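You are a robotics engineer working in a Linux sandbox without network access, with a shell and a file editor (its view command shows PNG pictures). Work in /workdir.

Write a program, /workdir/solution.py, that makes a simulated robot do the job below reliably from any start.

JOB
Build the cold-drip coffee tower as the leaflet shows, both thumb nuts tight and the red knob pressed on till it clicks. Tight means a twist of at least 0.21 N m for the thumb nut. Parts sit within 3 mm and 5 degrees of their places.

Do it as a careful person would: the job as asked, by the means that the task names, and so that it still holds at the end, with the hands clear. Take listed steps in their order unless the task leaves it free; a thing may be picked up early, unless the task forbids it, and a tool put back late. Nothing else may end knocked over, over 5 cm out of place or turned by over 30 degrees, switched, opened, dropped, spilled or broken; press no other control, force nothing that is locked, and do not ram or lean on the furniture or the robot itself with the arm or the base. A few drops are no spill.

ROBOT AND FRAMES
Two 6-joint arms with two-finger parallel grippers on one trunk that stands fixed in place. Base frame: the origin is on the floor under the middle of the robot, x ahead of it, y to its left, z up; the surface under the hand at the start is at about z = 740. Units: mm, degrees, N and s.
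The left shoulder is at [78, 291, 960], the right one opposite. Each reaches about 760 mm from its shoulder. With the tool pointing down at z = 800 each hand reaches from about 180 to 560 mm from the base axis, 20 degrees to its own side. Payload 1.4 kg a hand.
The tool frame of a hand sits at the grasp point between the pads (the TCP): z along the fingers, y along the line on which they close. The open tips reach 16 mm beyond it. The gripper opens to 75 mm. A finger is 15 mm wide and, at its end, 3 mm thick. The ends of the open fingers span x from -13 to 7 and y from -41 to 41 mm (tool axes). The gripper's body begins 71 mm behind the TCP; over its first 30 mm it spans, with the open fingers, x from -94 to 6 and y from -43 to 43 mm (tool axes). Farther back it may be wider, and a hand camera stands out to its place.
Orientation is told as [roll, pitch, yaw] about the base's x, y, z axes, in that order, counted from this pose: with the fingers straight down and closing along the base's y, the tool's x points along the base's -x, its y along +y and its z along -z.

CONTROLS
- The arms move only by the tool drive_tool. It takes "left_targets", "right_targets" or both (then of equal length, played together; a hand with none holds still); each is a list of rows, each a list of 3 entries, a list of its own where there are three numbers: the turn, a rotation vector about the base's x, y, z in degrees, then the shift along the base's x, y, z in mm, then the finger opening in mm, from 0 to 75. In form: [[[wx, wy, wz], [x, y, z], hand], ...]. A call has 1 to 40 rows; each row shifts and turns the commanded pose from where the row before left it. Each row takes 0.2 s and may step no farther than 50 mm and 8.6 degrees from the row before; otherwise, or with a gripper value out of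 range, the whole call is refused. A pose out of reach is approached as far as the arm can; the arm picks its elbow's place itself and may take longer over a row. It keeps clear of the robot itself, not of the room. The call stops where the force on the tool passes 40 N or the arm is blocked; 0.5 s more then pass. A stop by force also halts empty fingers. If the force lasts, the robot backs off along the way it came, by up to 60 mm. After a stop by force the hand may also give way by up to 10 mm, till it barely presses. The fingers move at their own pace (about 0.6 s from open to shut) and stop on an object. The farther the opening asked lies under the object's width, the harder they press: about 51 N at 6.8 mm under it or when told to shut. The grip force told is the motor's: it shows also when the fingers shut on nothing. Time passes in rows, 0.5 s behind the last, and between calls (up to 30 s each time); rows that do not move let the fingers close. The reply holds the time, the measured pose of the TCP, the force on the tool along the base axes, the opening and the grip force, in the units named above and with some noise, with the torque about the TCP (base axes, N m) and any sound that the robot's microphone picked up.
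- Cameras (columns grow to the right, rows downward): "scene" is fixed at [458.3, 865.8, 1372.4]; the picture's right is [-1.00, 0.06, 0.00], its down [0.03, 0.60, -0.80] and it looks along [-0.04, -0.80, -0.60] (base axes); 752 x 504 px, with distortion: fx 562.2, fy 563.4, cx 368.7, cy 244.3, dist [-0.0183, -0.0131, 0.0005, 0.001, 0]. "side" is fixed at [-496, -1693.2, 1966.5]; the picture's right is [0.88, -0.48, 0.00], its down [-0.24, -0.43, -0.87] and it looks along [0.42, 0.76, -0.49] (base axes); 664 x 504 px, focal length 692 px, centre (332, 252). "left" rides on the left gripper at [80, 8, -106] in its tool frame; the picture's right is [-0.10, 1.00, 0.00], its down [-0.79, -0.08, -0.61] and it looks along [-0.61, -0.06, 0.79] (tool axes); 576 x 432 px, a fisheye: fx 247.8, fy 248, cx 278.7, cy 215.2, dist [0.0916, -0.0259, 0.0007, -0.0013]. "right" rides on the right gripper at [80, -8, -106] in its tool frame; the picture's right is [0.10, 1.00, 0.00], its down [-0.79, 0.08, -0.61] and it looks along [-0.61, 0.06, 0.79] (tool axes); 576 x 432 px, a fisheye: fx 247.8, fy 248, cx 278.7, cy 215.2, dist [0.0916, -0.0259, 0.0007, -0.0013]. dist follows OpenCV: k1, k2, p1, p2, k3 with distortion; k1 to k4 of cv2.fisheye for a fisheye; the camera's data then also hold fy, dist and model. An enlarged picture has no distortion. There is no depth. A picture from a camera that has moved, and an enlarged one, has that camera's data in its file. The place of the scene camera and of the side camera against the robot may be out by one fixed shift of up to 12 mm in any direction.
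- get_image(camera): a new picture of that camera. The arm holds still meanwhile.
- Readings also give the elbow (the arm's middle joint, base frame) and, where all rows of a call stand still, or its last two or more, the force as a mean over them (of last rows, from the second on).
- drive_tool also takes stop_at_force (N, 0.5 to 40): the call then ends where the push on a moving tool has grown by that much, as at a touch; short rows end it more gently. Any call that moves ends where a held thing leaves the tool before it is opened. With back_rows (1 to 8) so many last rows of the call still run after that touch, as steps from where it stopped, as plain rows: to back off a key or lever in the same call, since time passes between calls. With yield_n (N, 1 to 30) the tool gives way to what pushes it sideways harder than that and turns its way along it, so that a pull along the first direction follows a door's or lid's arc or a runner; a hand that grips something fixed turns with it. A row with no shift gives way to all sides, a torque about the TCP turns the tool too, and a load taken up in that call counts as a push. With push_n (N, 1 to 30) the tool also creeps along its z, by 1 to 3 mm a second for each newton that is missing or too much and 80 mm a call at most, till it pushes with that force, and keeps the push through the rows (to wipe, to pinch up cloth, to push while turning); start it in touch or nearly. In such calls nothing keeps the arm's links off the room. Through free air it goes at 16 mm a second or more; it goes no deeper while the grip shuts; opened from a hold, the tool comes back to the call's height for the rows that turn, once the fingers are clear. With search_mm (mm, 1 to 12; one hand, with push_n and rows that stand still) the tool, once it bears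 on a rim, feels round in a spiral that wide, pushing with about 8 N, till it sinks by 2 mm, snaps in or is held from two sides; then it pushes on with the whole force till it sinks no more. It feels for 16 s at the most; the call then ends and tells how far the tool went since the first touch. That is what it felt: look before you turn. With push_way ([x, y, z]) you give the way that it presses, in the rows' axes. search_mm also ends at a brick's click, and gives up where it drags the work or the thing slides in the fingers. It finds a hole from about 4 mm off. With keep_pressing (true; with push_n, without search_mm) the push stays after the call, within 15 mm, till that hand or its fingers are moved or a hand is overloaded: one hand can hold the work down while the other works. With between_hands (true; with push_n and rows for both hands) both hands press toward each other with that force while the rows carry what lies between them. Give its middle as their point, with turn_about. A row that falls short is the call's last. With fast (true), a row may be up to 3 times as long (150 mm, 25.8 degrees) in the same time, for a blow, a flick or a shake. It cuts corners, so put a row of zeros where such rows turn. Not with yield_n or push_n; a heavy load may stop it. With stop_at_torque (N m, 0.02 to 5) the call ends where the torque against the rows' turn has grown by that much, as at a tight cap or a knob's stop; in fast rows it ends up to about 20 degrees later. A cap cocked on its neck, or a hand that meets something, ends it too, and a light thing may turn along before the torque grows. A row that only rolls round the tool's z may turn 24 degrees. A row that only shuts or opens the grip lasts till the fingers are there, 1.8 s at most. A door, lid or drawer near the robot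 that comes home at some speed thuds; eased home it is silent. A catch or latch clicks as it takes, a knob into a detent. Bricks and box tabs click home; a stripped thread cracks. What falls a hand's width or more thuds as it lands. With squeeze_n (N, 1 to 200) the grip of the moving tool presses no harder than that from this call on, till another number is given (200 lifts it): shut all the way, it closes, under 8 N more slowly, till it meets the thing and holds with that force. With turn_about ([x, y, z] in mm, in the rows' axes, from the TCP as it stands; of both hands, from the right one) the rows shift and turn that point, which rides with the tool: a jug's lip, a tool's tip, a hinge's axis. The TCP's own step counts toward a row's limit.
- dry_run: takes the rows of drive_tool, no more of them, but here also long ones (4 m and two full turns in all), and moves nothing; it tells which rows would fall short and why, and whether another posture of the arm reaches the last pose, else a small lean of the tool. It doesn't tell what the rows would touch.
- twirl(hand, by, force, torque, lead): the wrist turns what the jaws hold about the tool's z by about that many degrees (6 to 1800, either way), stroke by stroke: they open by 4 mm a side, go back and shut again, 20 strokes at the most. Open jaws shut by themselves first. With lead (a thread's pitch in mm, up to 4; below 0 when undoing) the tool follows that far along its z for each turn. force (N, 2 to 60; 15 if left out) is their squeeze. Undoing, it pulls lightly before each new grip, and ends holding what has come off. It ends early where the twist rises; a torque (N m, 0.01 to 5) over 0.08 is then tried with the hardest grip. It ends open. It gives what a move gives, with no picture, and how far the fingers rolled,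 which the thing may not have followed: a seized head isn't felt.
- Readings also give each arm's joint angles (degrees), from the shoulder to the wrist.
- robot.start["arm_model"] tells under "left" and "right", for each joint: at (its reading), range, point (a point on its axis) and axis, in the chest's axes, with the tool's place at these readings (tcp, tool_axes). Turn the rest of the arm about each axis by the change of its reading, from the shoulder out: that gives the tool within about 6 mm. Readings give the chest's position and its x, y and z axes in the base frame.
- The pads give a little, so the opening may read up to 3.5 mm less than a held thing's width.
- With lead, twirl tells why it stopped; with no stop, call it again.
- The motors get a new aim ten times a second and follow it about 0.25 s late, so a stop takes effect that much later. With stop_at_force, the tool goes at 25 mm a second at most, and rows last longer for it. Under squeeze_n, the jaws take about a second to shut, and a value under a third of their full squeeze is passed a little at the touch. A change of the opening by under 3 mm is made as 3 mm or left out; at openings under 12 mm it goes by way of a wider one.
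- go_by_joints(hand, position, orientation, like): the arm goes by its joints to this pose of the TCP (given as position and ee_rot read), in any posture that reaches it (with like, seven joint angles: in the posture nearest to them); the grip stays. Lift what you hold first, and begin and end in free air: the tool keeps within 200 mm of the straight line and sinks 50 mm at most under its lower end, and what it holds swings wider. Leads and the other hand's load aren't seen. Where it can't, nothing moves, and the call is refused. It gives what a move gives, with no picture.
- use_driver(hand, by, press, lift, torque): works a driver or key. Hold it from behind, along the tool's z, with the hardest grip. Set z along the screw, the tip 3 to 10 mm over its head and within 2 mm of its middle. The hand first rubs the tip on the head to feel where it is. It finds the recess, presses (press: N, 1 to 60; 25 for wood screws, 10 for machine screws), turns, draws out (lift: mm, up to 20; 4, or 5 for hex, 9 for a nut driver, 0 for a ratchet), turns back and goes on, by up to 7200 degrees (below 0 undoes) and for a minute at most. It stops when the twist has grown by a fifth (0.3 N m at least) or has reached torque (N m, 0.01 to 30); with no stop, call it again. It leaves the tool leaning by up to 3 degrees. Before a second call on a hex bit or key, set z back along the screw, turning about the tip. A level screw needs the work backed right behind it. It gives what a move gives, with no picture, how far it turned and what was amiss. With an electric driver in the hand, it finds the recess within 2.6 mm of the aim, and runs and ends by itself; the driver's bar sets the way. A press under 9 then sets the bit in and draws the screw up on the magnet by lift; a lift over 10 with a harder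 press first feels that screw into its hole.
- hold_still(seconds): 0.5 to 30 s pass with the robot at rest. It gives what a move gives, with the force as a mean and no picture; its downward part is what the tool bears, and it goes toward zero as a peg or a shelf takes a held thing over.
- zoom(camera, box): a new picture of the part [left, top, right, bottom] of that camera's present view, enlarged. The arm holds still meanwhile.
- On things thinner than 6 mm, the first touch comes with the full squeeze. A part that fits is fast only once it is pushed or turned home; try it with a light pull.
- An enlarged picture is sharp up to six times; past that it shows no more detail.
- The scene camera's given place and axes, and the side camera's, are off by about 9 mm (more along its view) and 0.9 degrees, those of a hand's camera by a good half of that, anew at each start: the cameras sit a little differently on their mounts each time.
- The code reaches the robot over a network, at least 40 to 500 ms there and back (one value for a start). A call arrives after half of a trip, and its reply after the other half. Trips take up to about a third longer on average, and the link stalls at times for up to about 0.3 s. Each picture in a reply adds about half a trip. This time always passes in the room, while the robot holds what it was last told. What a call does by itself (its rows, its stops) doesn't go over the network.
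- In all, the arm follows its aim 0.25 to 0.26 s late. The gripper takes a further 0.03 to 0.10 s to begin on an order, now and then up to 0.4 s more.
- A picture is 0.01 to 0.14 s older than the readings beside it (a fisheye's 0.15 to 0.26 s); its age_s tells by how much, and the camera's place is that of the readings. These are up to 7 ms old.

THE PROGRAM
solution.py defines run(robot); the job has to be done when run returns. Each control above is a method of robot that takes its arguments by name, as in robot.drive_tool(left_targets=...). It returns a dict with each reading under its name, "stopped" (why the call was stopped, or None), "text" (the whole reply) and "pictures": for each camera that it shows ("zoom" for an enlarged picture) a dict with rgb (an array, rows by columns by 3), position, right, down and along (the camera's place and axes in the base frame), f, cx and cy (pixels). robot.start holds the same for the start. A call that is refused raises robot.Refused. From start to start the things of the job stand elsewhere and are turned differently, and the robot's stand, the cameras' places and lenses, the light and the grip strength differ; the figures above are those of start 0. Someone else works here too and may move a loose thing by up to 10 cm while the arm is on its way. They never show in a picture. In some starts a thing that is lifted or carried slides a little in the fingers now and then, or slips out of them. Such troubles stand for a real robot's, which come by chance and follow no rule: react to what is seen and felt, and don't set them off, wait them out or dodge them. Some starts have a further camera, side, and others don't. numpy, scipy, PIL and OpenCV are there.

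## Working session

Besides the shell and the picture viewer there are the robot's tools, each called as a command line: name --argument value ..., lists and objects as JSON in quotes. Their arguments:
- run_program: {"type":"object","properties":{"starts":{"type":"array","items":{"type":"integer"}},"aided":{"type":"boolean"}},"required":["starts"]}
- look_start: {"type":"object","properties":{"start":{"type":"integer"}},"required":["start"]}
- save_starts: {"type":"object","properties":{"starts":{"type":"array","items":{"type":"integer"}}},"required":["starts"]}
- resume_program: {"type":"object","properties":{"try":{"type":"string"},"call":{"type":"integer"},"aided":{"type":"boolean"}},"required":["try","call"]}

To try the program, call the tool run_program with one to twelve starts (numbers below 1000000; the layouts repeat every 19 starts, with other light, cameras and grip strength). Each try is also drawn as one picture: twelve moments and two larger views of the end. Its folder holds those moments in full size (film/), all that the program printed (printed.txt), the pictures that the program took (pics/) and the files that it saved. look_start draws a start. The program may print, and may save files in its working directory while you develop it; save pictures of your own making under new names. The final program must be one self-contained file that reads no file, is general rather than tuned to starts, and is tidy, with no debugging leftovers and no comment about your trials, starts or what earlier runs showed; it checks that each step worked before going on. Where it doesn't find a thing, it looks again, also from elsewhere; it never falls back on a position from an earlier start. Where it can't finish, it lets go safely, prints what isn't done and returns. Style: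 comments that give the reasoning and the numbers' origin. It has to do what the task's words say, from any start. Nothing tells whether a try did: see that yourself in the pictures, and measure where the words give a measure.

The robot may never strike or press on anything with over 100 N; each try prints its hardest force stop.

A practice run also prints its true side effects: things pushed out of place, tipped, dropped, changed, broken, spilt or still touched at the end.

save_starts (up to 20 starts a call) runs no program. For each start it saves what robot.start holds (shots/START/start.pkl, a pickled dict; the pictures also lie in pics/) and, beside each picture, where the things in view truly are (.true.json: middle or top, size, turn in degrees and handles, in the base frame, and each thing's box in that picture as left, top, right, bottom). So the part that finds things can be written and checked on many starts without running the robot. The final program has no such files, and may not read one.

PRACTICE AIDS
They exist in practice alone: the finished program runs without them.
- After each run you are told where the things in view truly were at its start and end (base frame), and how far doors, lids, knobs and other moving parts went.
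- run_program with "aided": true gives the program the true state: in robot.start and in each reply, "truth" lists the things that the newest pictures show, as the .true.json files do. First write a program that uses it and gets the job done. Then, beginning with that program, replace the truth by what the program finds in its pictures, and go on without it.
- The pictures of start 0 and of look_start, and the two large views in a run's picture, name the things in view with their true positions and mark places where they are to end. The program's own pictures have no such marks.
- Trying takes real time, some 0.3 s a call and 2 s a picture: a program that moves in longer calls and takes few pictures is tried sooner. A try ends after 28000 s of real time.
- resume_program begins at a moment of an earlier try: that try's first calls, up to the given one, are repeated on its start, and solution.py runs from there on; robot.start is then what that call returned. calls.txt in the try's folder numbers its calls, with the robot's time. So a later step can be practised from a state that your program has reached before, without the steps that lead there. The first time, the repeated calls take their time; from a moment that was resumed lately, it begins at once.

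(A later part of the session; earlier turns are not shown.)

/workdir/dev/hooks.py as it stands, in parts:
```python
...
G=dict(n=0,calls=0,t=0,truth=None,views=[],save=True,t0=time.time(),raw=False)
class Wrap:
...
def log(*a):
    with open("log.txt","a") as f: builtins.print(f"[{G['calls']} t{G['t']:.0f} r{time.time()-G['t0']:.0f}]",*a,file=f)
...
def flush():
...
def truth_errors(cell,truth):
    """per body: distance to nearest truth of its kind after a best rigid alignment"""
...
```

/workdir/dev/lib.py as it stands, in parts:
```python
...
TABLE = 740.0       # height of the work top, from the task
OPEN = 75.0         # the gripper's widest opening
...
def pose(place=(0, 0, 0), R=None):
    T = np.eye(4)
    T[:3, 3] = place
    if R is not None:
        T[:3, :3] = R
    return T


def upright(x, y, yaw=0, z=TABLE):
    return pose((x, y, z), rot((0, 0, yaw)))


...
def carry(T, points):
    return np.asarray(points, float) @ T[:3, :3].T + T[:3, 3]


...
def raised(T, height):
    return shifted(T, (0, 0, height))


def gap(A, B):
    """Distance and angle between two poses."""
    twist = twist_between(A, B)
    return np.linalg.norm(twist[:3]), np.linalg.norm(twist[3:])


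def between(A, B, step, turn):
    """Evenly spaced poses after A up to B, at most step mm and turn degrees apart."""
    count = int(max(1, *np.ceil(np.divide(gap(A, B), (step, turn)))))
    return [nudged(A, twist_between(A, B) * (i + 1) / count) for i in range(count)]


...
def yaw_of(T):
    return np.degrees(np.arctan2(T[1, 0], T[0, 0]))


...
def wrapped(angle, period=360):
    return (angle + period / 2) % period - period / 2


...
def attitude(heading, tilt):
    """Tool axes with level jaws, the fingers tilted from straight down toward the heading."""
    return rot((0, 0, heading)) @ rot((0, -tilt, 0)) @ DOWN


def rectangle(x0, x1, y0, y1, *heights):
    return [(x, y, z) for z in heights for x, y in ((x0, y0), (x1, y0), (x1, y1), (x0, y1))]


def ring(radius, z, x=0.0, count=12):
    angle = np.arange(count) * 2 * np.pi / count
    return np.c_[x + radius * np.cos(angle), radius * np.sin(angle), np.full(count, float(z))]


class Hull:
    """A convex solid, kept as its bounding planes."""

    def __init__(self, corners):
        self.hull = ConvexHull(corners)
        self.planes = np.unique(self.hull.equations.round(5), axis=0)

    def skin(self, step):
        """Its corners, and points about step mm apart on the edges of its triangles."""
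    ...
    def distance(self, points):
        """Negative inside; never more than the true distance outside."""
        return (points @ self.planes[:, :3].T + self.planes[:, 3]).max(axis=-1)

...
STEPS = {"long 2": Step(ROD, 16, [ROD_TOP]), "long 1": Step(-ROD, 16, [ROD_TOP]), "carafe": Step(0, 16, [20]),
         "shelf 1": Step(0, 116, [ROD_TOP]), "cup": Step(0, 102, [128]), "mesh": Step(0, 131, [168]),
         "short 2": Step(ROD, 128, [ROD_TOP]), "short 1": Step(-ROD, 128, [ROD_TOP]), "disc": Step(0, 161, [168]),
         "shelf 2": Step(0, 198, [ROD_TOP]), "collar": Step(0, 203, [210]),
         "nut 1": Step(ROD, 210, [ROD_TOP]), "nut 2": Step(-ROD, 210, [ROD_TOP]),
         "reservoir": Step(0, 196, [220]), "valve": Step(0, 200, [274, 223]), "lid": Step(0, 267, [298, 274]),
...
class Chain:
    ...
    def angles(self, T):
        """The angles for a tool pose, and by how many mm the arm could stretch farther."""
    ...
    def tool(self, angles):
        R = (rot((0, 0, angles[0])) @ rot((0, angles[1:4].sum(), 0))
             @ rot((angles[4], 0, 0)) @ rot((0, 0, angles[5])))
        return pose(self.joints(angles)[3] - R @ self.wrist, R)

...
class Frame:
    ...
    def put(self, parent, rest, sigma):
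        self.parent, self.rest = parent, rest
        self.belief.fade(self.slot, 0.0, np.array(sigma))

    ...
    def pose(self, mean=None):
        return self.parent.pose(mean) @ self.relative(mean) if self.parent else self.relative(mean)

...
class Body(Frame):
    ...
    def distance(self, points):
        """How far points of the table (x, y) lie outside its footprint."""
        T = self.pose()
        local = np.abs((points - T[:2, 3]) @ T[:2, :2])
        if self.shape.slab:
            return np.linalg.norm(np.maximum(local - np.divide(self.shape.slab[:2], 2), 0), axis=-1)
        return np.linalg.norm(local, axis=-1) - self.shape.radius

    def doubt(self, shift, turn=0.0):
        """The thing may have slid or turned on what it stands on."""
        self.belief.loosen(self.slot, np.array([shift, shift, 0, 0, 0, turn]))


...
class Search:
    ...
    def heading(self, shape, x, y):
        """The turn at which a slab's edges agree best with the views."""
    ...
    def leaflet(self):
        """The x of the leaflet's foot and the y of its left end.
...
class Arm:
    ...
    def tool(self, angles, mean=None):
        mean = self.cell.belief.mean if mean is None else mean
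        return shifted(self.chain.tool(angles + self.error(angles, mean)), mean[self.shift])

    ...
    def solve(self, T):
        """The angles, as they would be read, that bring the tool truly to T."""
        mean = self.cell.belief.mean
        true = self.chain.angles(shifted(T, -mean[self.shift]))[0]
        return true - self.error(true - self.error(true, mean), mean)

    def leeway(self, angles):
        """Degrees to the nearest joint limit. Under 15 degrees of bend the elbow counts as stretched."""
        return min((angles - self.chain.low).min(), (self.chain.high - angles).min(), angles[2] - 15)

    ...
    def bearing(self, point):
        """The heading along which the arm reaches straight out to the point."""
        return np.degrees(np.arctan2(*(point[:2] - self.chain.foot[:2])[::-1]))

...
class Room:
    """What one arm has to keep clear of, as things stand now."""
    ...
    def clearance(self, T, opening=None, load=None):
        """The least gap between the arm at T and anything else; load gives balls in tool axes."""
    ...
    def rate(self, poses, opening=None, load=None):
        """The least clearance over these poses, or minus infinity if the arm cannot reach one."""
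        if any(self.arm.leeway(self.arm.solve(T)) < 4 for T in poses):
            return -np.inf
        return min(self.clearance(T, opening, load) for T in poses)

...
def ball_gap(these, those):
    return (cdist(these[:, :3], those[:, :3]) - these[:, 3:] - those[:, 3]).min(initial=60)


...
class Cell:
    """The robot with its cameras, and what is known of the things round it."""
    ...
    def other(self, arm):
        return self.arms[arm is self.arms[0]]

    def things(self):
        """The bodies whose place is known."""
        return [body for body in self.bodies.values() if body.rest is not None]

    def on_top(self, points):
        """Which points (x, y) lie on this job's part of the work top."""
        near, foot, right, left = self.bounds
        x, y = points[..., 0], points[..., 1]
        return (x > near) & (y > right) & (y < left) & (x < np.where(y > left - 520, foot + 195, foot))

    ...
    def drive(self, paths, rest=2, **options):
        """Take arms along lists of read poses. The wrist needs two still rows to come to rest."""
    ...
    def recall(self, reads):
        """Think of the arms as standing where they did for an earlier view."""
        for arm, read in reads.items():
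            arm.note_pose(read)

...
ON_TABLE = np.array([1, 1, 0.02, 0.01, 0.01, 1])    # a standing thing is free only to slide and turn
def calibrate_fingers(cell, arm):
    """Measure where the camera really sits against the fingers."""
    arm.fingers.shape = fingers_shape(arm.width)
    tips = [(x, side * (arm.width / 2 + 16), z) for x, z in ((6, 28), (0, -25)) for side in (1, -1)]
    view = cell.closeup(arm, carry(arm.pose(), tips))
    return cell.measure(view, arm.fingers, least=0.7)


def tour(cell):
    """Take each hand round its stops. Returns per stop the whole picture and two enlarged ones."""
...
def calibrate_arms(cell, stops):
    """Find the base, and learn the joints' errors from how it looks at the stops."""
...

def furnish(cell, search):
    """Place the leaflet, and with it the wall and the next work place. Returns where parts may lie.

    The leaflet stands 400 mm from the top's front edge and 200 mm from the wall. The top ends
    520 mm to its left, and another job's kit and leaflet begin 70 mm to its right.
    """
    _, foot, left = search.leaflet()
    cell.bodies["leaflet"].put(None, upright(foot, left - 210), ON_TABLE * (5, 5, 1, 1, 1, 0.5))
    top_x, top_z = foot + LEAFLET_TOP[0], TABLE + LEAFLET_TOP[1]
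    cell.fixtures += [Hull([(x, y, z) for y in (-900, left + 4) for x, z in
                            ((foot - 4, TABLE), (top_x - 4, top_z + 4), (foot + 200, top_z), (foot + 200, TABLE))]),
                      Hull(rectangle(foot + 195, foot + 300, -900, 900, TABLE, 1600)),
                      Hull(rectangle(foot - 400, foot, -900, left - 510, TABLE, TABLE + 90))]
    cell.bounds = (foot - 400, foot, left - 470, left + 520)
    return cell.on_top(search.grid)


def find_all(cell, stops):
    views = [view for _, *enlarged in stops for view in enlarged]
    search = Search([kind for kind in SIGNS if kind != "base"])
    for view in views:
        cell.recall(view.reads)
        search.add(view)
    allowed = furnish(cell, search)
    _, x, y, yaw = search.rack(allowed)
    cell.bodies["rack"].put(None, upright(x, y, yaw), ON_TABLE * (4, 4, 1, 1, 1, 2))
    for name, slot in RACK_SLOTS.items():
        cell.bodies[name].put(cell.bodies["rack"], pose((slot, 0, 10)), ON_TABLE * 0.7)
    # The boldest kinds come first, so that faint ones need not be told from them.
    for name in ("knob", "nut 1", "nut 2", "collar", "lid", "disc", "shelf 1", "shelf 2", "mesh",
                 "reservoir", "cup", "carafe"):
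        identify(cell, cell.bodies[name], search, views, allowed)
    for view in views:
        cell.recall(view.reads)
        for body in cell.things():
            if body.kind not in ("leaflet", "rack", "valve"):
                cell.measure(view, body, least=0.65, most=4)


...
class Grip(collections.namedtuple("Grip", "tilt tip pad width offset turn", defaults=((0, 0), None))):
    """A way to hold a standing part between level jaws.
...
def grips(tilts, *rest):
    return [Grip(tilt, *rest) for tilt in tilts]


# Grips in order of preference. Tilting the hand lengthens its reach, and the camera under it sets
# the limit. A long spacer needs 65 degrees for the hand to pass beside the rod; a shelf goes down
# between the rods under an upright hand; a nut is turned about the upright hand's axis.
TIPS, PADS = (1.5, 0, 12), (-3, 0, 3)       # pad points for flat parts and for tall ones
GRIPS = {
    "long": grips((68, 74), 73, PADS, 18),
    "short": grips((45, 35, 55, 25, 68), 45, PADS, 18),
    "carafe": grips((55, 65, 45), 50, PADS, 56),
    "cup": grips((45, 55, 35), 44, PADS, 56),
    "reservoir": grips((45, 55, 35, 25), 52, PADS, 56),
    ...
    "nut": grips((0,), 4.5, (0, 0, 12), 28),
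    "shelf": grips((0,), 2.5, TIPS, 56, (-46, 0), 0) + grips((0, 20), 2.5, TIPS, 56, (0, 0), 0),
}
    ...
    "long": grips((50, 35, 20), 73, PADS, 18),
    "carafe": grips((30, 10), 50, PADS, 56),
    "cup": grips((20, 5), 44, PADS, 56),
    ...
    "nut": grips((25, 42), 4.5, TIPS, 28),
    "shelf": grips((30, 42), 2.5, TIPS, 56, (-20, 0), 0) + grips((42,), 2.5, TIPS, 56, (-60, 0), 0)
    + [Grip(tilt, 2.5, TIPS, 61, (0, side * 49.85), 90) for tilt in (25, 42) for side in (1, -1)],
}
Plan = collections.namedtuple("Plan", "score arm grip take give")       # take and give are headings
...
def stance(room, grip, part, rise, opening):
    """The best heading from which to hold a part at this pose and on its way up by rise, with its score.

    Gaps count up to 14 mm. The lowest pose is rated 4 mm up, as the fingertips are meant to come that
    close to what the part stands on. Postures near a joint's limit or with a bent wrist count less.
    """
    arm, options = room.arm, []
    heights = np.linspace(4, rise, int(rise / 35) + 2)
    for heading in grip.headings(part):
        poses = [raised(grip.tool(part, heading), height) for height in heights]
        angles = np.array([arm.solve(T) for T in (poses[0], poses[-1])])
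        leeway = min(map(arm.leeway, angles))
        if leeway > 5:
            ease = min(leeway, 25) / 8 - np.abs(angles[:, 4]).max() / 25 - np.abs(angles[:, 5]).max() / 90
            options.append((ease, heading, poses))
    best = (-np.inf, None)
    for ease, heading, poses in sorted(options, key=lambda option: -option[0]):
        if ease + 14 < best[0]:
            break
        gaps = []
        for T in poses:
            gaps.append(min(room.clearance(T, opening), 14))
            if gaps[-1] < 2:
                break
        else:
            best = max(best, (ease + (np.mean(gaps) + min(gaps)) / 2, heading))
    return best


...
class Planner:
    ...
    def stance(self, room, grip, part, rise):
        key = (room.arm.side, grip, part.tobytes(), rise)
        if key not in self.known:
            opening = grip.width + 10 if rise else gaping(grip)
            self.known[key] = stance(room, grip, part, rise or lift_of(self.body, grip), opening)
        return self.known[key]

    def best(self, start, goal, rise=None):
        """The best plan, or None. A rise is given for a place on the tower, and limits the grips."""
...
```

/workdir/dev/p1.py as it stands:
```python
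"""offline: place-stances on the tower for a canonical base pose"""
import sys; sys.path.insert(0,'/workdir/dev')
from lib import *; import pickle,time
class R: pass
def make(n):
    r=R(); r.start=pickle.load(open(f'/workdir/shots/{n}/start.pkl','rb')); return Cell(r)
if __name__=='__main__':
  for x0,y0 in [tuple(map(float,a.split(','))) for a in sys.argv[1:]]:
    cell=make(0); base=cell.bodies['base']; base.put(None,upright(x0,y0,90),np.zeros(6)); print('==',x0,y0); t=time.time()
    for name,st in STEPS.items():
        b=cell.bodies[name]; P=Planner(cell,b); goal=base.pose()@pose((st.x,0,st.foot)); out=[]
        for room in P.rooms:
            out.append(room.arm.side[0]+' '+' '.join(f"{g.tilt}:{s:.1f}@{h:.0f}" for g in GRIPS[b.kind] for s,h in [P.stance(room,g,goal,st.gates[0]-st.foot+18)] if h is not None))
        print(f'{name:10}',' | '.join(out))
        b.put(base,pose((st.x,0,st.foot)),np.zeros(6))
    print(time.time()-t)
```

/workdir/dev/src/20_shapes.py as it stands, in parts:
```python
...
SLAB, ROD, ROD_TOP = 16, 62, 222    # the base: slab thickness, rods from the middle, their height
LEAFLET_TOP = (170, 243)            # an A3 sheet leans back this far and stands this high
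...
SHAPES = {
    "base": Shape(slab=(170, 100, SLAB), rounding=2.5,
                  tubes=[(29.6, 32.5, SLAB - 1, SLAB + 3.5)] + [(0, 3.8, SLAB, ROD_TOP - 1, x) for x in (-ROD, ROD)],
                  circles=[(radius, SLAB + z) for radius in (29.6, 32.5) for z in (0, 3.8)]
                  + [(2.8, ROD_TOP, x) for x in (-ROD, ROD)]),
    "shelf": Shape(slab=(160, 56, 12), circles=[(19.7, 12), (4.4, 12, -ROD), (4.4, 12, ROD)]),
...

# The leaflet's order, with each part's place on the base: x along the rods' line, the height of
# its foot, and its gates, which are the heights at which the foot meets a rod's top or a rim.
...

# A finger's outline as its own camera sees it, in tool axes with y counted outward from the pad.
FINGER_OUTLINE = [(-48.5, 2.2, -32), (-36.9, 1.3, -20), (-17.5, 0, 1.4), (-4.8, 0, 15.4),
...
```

```bash
cd /workdir; cat > dev/p2.py <<'E'
import sys; sys.path.insert(0,'/workdir/dev')
from p1 import *
np.set_printoptions(precision=0,suppress=True,linewidth=200)
def state(x0,y0,upto,yaw=90):
    cell=make(0); base=cell.bodies['base']; base.put(None,upright(x0,y0,yaw),np.zeros(6))
    for name,st in STEPS.items():
        if name==upto: return cell,base.pose()@pose((st.x,0,st.foot)),st.gates[0]-st.foot+18
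        cell.bodies[name].put(base,pose((st.x,0,st.foot)),np.zeros(6))
if __name__=='__main__':
    cell,goal,rise=state(300,0,'shelf 1'); a=cell.arms[0]; room=Room(a,alone=True); g=GRIPS['shelf'][0]
    for h in (4,30,60,90,rise):
        T=raised(g.tool(goal,-90),h); print(h,a.solve(T),a.leeway(a.solve(T)),room.clearance(T,66))
    print(a.chain.low,a.chain.high)
    for x0 in (300,330):
      cell,goal,rise=state(x0,0,'carafe'); a=cell.arms[1]; room=Room(a,alone=True)
      for tip in (50,60):
       for tilt in (10,25,35,45,55,65):
        g=Grip(tilt,tip,PADS,56)
        print(x0,tip,tilt,[ (h,round(min(room.clearance(raised(g.tool(goal,h),z),66) for z in (4,22)),1),round(a.leeway(a.solve(g.tool(goal,h))))) for h in (0,10,20,30,45,90)].__repr__().replace('np.float64',''))
E
python3 dev/p2.py
```

```text
4 [-51.  28.  79.  73.  -0.  39.] 28.98645825744198 6.7
30 [-51.  26.  76.  78.  -0.  39.] 23.59686473663588 6.7
60 [-51.  25.  70.  85.  -0.  39.] 17.17275347026367 28.7
90 [-51.  25.  64.  91.  -0.  39.] 10.464042637195334 29.2
124 [-51.  26.  55.  99.  -0.  39.] 2.3388016786755372 29.2
[-173.  -88.  -12.  -74.  -88. -118.] [148. 118. 161. 102.  88. 118.]
300 50 10 [(0, (-0.8), 46), (10, (-1.9), 47), (20, (-4.3), 48), (30, (-8.7), 49), (45, (-14.6), 49), (90, (-15.4), 47)]
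300 50 25 [(0, (-0.7), 59), (10, (-1.7), 61), (20, (-4.4), 59), (30, (-8.5), 58), (45, (-13.3), 56), (90, (-10.4), 61)]
300 50 35 [(0, (-22.8), 57), (10, (-22.8), 53), (20, (-22.8), 49), (30, (-18.1), 47), (45, (-6.0), 45), (90, (-18.2), 52)]
300 50 45 [(0, (-36.7), 49), (10, (-36.9), 45), (20, (-33.9), 40), (30, (-32.7), 37), (45, (-18.0), 34), (90, (-31.1), 44)]
300 50 55 [(0, (-52.0), 39), (10, (-53.5), 38), (20, (-49.8), 32), (30, (-40.9), 28), (45, (-18.6), 25), (90, (-28.3), 36)]
300 50 65 [(0, (-47.6), 29), (10, (-49.2), 32), (20, (-45.7), 26), (30, (-37.1), 21), (45, (-19.8), 18), (90, (-18.0), 30)]
300 60 10 [(0, (-0.9), 44), (10, (-1.7), 45), (20, (-4.4), 46), (30, (-8.8), 47), (45, (-14.6), 47), (90, (-16.2), 45)]
300 60 25 [(0, (-0.8), 57), (10, (-1.8), 61), (20, (-4.4), 60), (30, (-8.6), 59), (45, (-12.6), 57), (90, (-9.1), 62)]
300 60 35 [(0, (-12.8), 58), (10, (-12.8), 54), (20, (-12.8), 50), (30, (-12.8), 48), (45, (-6.0), 46), (90, (-12.9), 53)]
300 60 45 [(0, (-30.7), 49), (10, (-30.7), 46), (20, (-30.7), 41), (30, (-26.3), 38), (45, (-14.6), 35), (90, (-30.9), 44)]
300 60 55 [(0, (-45.4), 39), (10, (-45.4), 39), (20, (-45.4), 33), (30, (-40.9), 29), (45, (-18.6), 25), (90, (-27.2), 37)]
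300 60 65 [(0, (-47.6), 29), (10, (-49.2), 32), (20, (-45.7), 26), (30, (-37.1), 21), (45, (-17.9), 18), (90, (-16.2), 30)]
330 50 10 [(0, (-0.8), 44), (10, (-1.9), 45), (20, (-4.3), 46), (30, (-8.7), 47), (45, (-14.6), 47), (90, (-15.4), 44)]
330 50 25 [(0, (-0.7), 59), (10, (-1.7), 63), (20, (-4.4), 64), (30, (-8.5), 63), (45, (-13.3), 62), (90, (-10.4), 61)]
330 50 35 [(0, (-6.1), 60), (10, (-5.7), 57), (20, (-4.5), 53), (30, (-8.8), 51), (45, (-6.0), 50), (90, (-18.2), 58)]
330 50 45 [(0, (-21.1), 51), (10, (-22.7), 48), (20, (-19.0), 44), (30, (-10.2), 41), (45, (-9.0), 39), (90, (-31.1), 50)]
330 50 55 [(0, (-22.0), 41), (10, (-23.5), 41), (20, (-19.8), 35), (30, (-10.9), 32), (45, (-16.7), 29), (90, (-28.3), 43)]
330 50 65 [(0, (-17.6), 32), (10, (-19.2), 34), (20, (-15.7), 29), (30, (-8.8), 25), (45, (-19.8), 22), (90, (-18.0), 37)]
330 60 10 [(0, (-0.9), 42), (10, (-1.7), 43), (20, (-4.4), 44), (30, (-8.8), 45), (45, (-14.6), 45), (90, (-16.2), 43)]
330 60 25 [(0, (-0.8), 57), (10, (-1.8), 61), (20, (-4.4), 64), (30, (-8.6), 63), (45, (-12.6), 63), (90, (-9.1), 59)]
330 60 35 [(0, (-2.1), 60), (10, (-3.5), 57), (20, (-4.3), 54), (30, (-8.7), 52), (45, (-6.0), 50), (90, (-12.9), 59)]
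330 60 45 [(0, (-14.6), 51), (10, (-14.8), 49), (20, (-14.6), 45), (30, (-10.2), 42), (45, (-8.2), 39), (90, (-30.9), 51)]
330 60 55 [(0, (-22.0), 41), (10, (-23.5), 41), (20, (-19.8), 36), (30, (-10.9), 32), (45, (-14.1), 30), (90, (-27.2), 44)]
330 60 65 [(0, (-17.6), 32), (10, (-19.2), 34), (20, (-15.7), 29), (30, (-8.7), 25), (45, (-17.9), 22), (90, (-16.2), 37)]
```

```bash
cd /workdir; cat > dev/p3.py <<'E'
import sys; sys.path.insert(0,'/workdir/dev')
from p2 import *
cell,goal,rise=state(300,0,'shelf 1'); a=cell.arms[0]; room=Room(a,alone=True)
for z in (965,978,985,995):
    print(z,[ (d,a.chain.angles(pose((60+d,300,z),attitude(0,0)))[0][1:4].round().tolist()) for d in (200,250,280,310,340,370,400,430)])
for tilt in (0,5,10,15,20,25,30,40):
    print(tilt,[(off,round(float(min(room.clearance(raised(Grip(tilt,2.5,TIPS,56,(off,0),0).tool(goal,-90),z),62) for z in (4,20,40,60,80))),1)) for off in (-50,-46,-40,-34,-28,-20,-10,0,10,20,30)])
E
python3 dev/p3.py; grep -h "offset" runs/012_start*/log.txt | head -20
```

```text
965 [(200, [-6.0, 100.0, 86.0]), (250, [5.0, 89.0, 86.0]), (280, [11.0, 82.0, 87.0]), (310, [18.0, 73.0, 89.0]), (340, [25.0, 63.0, 91.0]), (370, [33.0, 52.0, 95.0]), (400, [42.0, 37.0, 101.0]), (430, [60.0, 3.0, 117.0])]
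978 [(200, [-6.0, 97.0, 89.0]), (250, [5.0, 86.0, 89.0]), (280, [11.0, 79.0, 90.0]), (310, [18.0, 70.0, 92.0]), (340, [25.0, 60.0, 94.0]), (370, [33.0, 48.0, 99.0]), (400, [43.0, 32.0, 105.0]), (430, [60.0, 0.0, 120.0])]
985 [(200, [-6.0, 95.0, 91.0]), (250, [5.0, 85.0, 91.0]), (280, [11.0, 77.0, 91.0]), (310, [18.0, 69.0, 93.0]), (340, [25.0, 58.0, 96.0]), (370, [34.0, 46.0, 100.0]), (400, [44.0, 29.0, 107.0]), (430, [60.0, 0.0, 120.0])]
995 [(200, [-6.0, 93.0, 93.0]), (250, [5.0, 82.0, 93.0]), (280, [11.0, 75.0, 94.0]), (310, [18.0, 66.0, 96.0]), (340, [26.0, 56.0, 99.0]), (370, [34.0, 43.0, 103.0]), (400, [46.0, 23.0, 111.0]), (430, [59.0, 0.0, 121.0])]
0 [(-50, 2.7), (-46, 6.7), (-40, 1.7), (-34, -4.3), (-28, -10.3), (-20, -15.8), (-10, -15.8), (0, -15.8), (10, -15.8), (20, -15.8), (30, -15.8)]
5 [(-50, -5.0), (-46, -1.4), (-40, 4.6), (-34, 1.9), (-28, -3.6), (-20, -11.1), (-10, -14.6), (0, -15.4), (10, -16.3), (20, -15.4), (30, -14.5)]
10 [(-50, -11.4), (-46, -8.5), (-40, -3.6), (-34, 2.3), (-28, 2.3), (-20, -4.6), (-10, -12.7), (0, -14.4), (10, -16.2), (20, -14.7), (30, -14.0)]
15 [(-50, -15.2), (-46, -14.5), (-40, -9.3), (-34, -4.4), (-28, -0.1), (-20, 2.6), (-10, -4.5), (0, -7.1), (10, -9.7), (20, -12.3), (30, -14.9)]
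20 [(-50, -13.8), (-46, -15.2), (-40, -15.4), (-34, -10.3), (-28, -5.9), (-20, 0.9), (-10, 4.1), (0, 0.7), (10, -2.7), (20, -6.1), (30, -9.6)]
25 [(-50, -15.5), (-46, -13.8), (-40, -16.1), (-34, -14.6), (-28, -11.4), (-20, -4.8), (-10, 1.8), (0, 9.0), (10, 4.7), (20, 0.5), (30, -3.7)]
30 [(-50, -14.4), (-46, -16.2), (-40, -14.5), (-34, -15.1), (-28, -16.0), (-20, -10.3), (-10, -3.1), (0, 4.7), (10, 3.6), (20, -1.4), (30, -6.4)]
40 [(-50, -11.9), (-46, -14.4), (-40, -14.3), (-34, -14.8), (-28, -15.4), (-20, -14.6), (-10, -12.6), (0, -5.2), (10, 1.6), (20, -3.9), (30, -10.3)]
[5 t4 r7] left offset [-2.2   0.51 -0.63 -0.81 -2.07 -4.44] mount [-7.89 -1.24 -7.53  0.48 -0.7  -0.44]
[9 t6 r12] right offset [-0.17  0.44 -0.38  0.31 -2.16  2.72] mount [-5.11  5.64 -1.32 -0.17 -0.06  0.12]
[13 t9 r17] left offset [-0.65  0.64 -0.89 -0.99 -1.22  0.53] mount [-5.47  5.4  -4.19  0.65 -0.66 -0.32]
[17 t12 r22] right offset [-0.33 -0.21  0.61  0.24 -1.92  5.3 ] mount [ 0.85  5.29 -3.23 -0.41  0.04  0.08]
[21 t15 r27] left offset [ 0.52  0.28  0.94 -2.63 -0.21  1.69] mount [ -7.89   8.3  -10.52   0.22  -0.58  -0.02]
[25 t19 r32] right offset [-0.57  0.92 -0.42 -0.03 -2.59  5.08] mount [ 1.26  4.7  -5.66 -0.5  -0.42 -0.23]
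[29 t22 r37] left offset [ 1.18  1.1   0.93 -2.97  0.1   1.92] mount [ -8.95   8.42 -16.37  -0.34  -0.49   0.07]
[33 t24 r42] right offset [-0.59  1.03 -0.54  0.03 -2.71  5.01] mount [ 1.71  4.12 -6.29 -0.58 -0.48 -0.29]
[5 t6 r12] left offset [-1.33 -0.45 -0.37 -1.29  1.6  -0.77] mount [ 5.28  2.66 -1.48 -0.57  0.39 -0.19]
[9 t9 r19] right offset [ 0.91 -1.25  0.86  2.2   2.31  4.91] mount [ 1.71 -1.85  2.93 -0.2  -0.43 -0.23]
[13 t12 r26] left offset [-0.56  0.87 -1.38 -1.3   1.43 -1.09] mount [ 1.49  0.85 -2.54 -1.07  0.1  -0.24]
[17 t15 r33] right offset [ 0.6  -1.08  0.44  2.84  2.63  4.34] mount [ 1.61  0.74  2.6  -0.31 -0.34 -0.24]
[21 t19 r41] left offset [ 0.28  0.38 -0.84 -2.65  1.82 -0.07] mount [-1.25 -0.12 -5.79 -0.26  0.61  0.25]
[25 t23 r47] right offset [ 0.41 -1.01  0.66  2.76  2.45  4.3 ] mount [ 2.96  0.98  1.26 -0.55 -0.33 -0.28]
[29 t26 r53] left offset [ 0.68  0.8  -1.14 -3.41  1.64  0.29] mount [ -3.68  -0.69 -10.65   0.46   0.49  -0.01]
[33 t29 r59] right offset [-0.11 -0.77  0.84  2.68  1.97  3.93] mount [ 4.5   1.73 -0.62 -1.07 -0.5  -0.53]
[5 t5 r9] left offset [-1.31  1.21 -0.78 -2.3  -1.2  -2.47] mount [ -5.     1.54 -12.24  -0.13   0.03  -0.07]
[9 t10 r16] right offset [-2.68  5.29 -2.59 -0.06 -2.2  -0.72] mount [-2.35 12.01  5.53  0.19  0.05  0.08]
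[13 t13 r21] left offset [-0.86  0.96  0.23 -2.55 -1.53  0.22] mount [ -2.8    4.75 -14.95  -0.35  -0.41  -0.56]
[17 t16 r26] right offset [-2.25  5.14 -2.49  0.08 -2.18  0.59] mount [-1.43 11.6   5.13  0.18  0.04  0.07]
```

```bash
cd /workdir; cat > dev/build.py <<'E'
"""build.py: dev/lib.py (with log lines);  build.py final: also solution.py without them"""
import glob,sys,re
src=''.join(open(f).read().rstrip()+'\n\n\n' for f in sorted(glob.glob('/workdir/dev/src/*.py'))).rstrip()+'\n'
open('/workdir/dev/lib.py','w').write('log=lambda *a:None; G={}\n'+src)
if len(sys.argv)>1:
    out=[l for l in src.split('\n') if not re.match(r'\s*log\(',l) and not l.endswith('# dev')]
    open('/workdir/solution.py','w').write('\n'.join(out))
E
python3 - <<'E'
p='/workdir/dev/src/20_shapes.py'; s=open(p).read()
old=s[s.index("# The leaflet's order"):s.index("# A finger's outline")]
new='''# The leaflet's order, with each part's place on the base: x along the rods' line and the height of its
# foot. Its gates are the things that it has to pass, with the height at which the foot meets each.
Step = collections.namedtuple("Step", "x foot gates")
RODS = [("base", ROD_TOP)]
STEPS = {
    "long 2": Step(ROD, 16, RODS),
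    "long 1": Step(-ROD, 16, RODS),
    "carafe": Step(0, 16, [("base", 125), ("base", 20)]),       # at 125 the hand comes between the rods
    "shelf 1": Step(0, 116, RODS),
    "cup": Step(0, 102, [("shelf 1", 128)]),
    "mesh": Step(0, 131, [("cup", 168)]),
    "short 2": Step(ROD, 128, RODS),
    "short 1": Step(-ROD, 128, RODS),
    "disc": Step(0, 161, [("cup", 168)]),
    "shelf 2": Step(0, 198, RODS),
    "collar": Step(0, 203, [("shelf 2", 210)]),
    "nut 1": Step(ROD, 210, RODS),
    "nut 2": Step(-ROD, 210, RODS),
    "reservoir": Step(0, 196, [("collar", 220)]),
    "valve": Step(0, 200, [("reservoir", 274), ("reservoir", 223)]),
    "lid": Step(0, 267, [("valve", 298), ("reservoir", 274)]),
    "knob": Step(0, 290, [("valve", 298)]),
}

'''
s=s.replace(old,new); open(p,'w').write(s)

p='/workdir/dev/src/70_plan.py'; s=open(p).read()
s=s.replace('''# the limit. A long spacer needs 65 degrees for the hand to pass beside the rod; a shelf goes down
# between the rods under an upright hand; a nut is turned about the upright hand's axis.''','''# the limit. A long spacer needs 65 degrees for the hand to pass beside the rod; at 25 the hand just
# fits between the rods over a shelf; a nut is turned about the upright hand's axis.''')
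s=s.replace('"carafe": grips((55, 65, 45), 50, PADS, 56),','"carafe": grips((25, 15), 60, PADS, 56),')
s=s.replace('"carafe": grips((30, 10), 50, PADS, 56),','"carafe": grips((40, 55), 55, PADS, 56),')
s=s.replace('''"shelf": grips((0,), 2.5, TIPS, 56, (-46, 0), 0) + grips((0, 20), 2.5, TIPS, 56, (0, 0), 0),''','''"shelf": grips((25,), 2.5, TIPS, 56, (0, 0), 0),''')
s=s.replace('''"shelf": grips((30, 42), 2.5, TIPS, 56, (-20, 0), 0) + grips((42,), 2.5, TIPS, 56, (-60, 0), 0)''','''"shelf": grips((5, 42), 2.5, TIPS, 56, (0, 0), 0) + grips((42,), 2.5, TIPS, 56, (-40, 0), 0)''')
s=s.replace("for tilt in (25, 42) for side","for tilt in (5, 25, 42) for side")
s=s.replace("grip.width + 10 if rise","grip.width + 6 if rise")
s=s.replace('''        if leeway > 5:
            ease = min(leeway, 25) / 8 -''','''        if leeway > 2:
            ease = -30 / leeway -''')
s=s.replace("if gaps[-1] < 2:","if gaps[-1] < 1:")
s+='''def free_spots(cell, body, avoid):
    """Places on the top with room for the body and the fingers round it, handiest first.

    None lies under the hands' ways to the tower, or within 20 mm of the base at a pose in avoid.
    """
    grid = np.stack(np.meshgrid(np.arange(200, 561, 20.0), np.arange(-440, 441, 20.0)), axis=-1).reshape(-1, 2)
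    size = body.shape.radius
    room = np.min([other.distance(grid) - size for other in cell.things() if other is not body
                   and other.parent is None and other.kind != "leaflet"], axis=0)
    free = (room > 16) & (tower_gap(cell.site, grid) > size + 10)
    for T in avoid:
        free &= slab_distance(SHAPES["base"].slab, T, grid) > size + 20
    for step in ring(size + 20, 0)[:, :2]:
        free &= cell.on_top(grid + step)
    cost = np.hypot(grid[:, 0] - 380, (grid[:, 1] - np.clip(body.pose()[1, 3], -200, 200)) / 2) - 2 * np.minimum(room, 50)
    return grid[free][np.argsort(cost[free])]


def tower_gap(site, points):
    """How far points of the table lie outside the ground that the tower and the low hands round it need."""
    return slab_distance((230, 170), site, points + (25, 0))


def fetch_plan(planner, spots, finish=None):
    """A plan and a goal to bring the body to one of the spots, from where finish, if given, can take it on."""
    start, rated = planner.body.pose(), []
    yaws = (90, 60, 120, 30, 150, 0) if planner.body.shape.slab else (0,)
    for (order, (x, y)), yaw in itertools.product(enumerate(spots[:60]), yaws):
        goal = upright(x, y, yaw)
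        onward = finish(goal) if finish else Plan(0, *[None] * 4)
        plan = onward and planner.best(start, goal)
        if plan:
            rated.append((plan.score + onward.score - 0.2 * order, plan, goal))
            if len(rated) == 6:
                break
    return max(rated, key=lambda each: each[0], default=(0, None, None))[1:]


def base_way(cell):
    """Poses that take the base to its site, turning it early or late so as to meet the fewest parts.

    Returns them, and the parts that have to give way first.
    """
    start, options = cell.bodies["base"].pose(), []
    turn = wrapped(yaw_of(cell.site) - yaw_of(start), 180)
    share = np.linspace(0, 1, int(max(gap(start, cell.site)[0] / 8, abs(turn) / 3)) + 2)
    for first, last in ((0, 1), (0.4, 1), (0, 0.6), (0.8, 1)):
        way = [upright(*(start + s * (cell.site - start))[:2, 3],
                       yaw_of(start) + turn * np.clip((s - first) / (last - first), 0, 1)) for s in share]
        cost, parts = 0, []
        for body in cell.things():
            if body.parent is None and body.kind != "base":
                points = carry(body.pose(), np.linspace((0, -210, 0), (0, 210, 0)) if body.kind == "leaflet"
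                               else body.shape.balls[:, :3])[:, :2]
                gaps = [slab_distance(SHAPES["base"].slab, T, points).min() for T in way]
                shortfall = min(14, gaps[0] - 1) - min(gaps)
                if body.kind in ("leaflet", "rack"):
                    cost += max(shortfall, 0)
                elif shortfall > 0 or tower_gap(cell.site, points).min() <= 0:
                    cost, parts = cost + 1, parts + [body]
        options.append((cost, way, parts))
    return min(options, key=lambda option: option[0])[1:]


def rod_holds(cell, way):
    """Per arm, the tool poses that hold one of the base's rods all along its way, or None.

    The base is too heavy for one hand and would swivel in it. The rods are held above its centre
    of gravity, and they turn between the pads, so each hand may keep to its own best heading.
    """
    base, options = cell.bodies["base"], []
    checks = [*range(0, len(way) - 1, 4), len(way) - 1]
    for arm in cell.arms:
        x = ROD * arm.sign * np.sign(way[-1][1, 0])
        rods, room = [T @ pose((x, 0, 0)) for T in way], Room(arm, [base], alone=True)
        others, rated = room.balls, []
        for tilt, first, last in itertools.product((60, 45, 75), (0, -25, 25), (0, -20, 20)):
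            poses = [Grip(tilt, 180, PADS, 8).tool(rod, arm.bearing(rod[:3, 3]) + bend)
                     for rod, bend in zip(rods, np.linspace(first, last, len(rods)))]
            gaps = [25]
            for i in checks:
                balls = base.balls(way[i])
                room.balls = np.vstack([others, balls[np.abs(base.shape.balls[:, 0] - x) > 1]])
                gaps.append(room.rate([poses[i]], 30))
                if gaps[-1] < 5:
                    break
            else:
                rated.append((min(gaps) - (abs(first) + abs(last) + abs(tilt - 60)) / 10, poses))
        options.append(sorted(rated, key=lambda each: -each[0]))
    left, right = cell.arms
    for (_, lefts), (_, rights) in sorted(itertools.product(*options), key=lambda pair: -pair[0][0] - pair[1][0]):
        if all(ball_gap(left.balls(lefts[i], 30), right.balls(rights[i], 30)) > 5 for i in checks):
            return {left: lefts, right: rights}
    return None
'''
open(p,'w').write(s)

p='/workdir/dev/src/30_chain.py'; s=open(p).read()
old=s[s.index('        T = self.pose()\n        local = np.abs((points - T'):s.index("    def doubt(")]
s=s.replace(old,'''        return slab_distance(self.shape.slab or (0, 0), self.pose(), points) - (not self.shape.slab) * self.shape.radius

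''')
open(p,'w').write(s)
p='/workdir/dev/src/10_geometry.py'; s=open(p).read()
s=s.replace('''class Hull:''','''def slab_distance(size, T, points):
    """How far points (x, y) lie outside a level rectangle at the pose T."""
    local = np.abs((points - T[:2, 3]) @ T[:2, :2])
    return np.linalg.norm(np.maximum(local - np.divide(size[:2], 2), 0), axis=-1)


class Hull:''')
open(p,'w').write(s)
p='/workdir/dev/src/65_survey.py'; s=open(p).read()
old=s[s.index("def furnish"):s.index("def find_all")]
new='''def furnish(cell, foot, left):
    """Place the leaflet by the x of its foot and the y of its left end, and with it the room.

    The leaflet stands 400 mm from the top's front edge and 200 mm from the wall. The top ends
    520 mm to its left, and another job's kit and leaflet begin 70 mm to its right.
    """
    cell.bodies["leaflet"].put(None, upright(foot, left - 210), ON_TABLE * (5, 5, 1, 1, 1, 0.5))
    top_x, top_z = foot + LEAFLET_TOP[0], TABLE + LEAFLET_TOP[1]
    cell.fixtures += [Hull([(x, y, z) for y in (-900, left + 4) for x, z in
                            ((foot - 4, TABLE), (top_x - 4, top_z + 4), (foot + 200, top_z), (foot + 200, TABLE))]),
                      Hull(rectangle(foot + 195, foot + 300, -900, 900, TABLE, 1600)),
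                      Hull(rectangle(foot - 400, foot, -900, left - 510, TABLE, TABLE + 90))]
    cell.bounds = (foot - 400, foot, left - 470, left + 520)
    # An upright hand reaches a rod's top only within 370 mm of its arm's swivel, so the tower
    # is built near the robot and across it, with the base 12 mm or more inside the front edge.
    cell.site = upright(max(298, foot - 400 + 62), 0, 90)


'''
s=s.replace(old,new).replace("    allowed = furnish(cell, search)\n","    furnish(cell, *search.leaflet()[1:])\n    allowed = cell.on_top(search.grid)\n")
s+='''

def survey(cell):
    """Calibrate, and find the things on the top. A part that is not found stays without a place."""
    # The hands start low over the rods. Tilted, they show their fingers against the far top.
    cell.drive({arm: between(arm.aim, raised(arm.aim, 1050 - arm.aim[2, 3]), 30, 6) for arm in cell.arms}, rest=0)
    for opening in (30, OPEN):
        for arm in cell.arms:
            arm.opening = opening
        cell.drive({arm: between(arm.aim, pose(arm.aim[:3, 3], attitude(0, 18)), 30, 6) for arm in cell.arms}, rest=4)
        for arm in cell.arms:
            calibrate_fingers(cell, arm)
    stops = tour(cell)
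    reads = {arm: arm.read for arm in cell.arms}
    calibrate_arms(cell, stops)
    find_all(cell, stops)
    cell.recall(reads)
'''
open(p,'w').write(s)
E
python3 dev/build.py
cat > solution.py <<'E'
import sys; sys.path.insert(0,'/workdir/dev')
from hooks import *
def run(robot):
    robot=Wrap(robot); G['raw']=True
    cell=Cell(robot); G['cell']=cell
    seen={}
    f=Cell.picture
    def pic(s,*a,**k):
        v=f(s,*a,**k)
        for t in G['truth']: seen[tuple(t['centre'])]=t
        return v
    Cell.picture=pic
    survey(cell); flush()
    log('bounds',cell.bounds,'missing',[n for n,b in cell.bodies.items() if b.rest is None])
    log(truth_errors(cell,list(seen.values())))
    for a in cell.arms: log(a.side,cell.belief.mean[a.offset],cell.belief.mean[a.shift])
    pickle.dump({n:b.pose() for n,b in cell.bodies.items() if b.rest is not None},open('lay.pkl','wb'))
    pickle.dump(list(seen.values()),open('truth.pkl','wb'))
E
```

```text
(no output)
```

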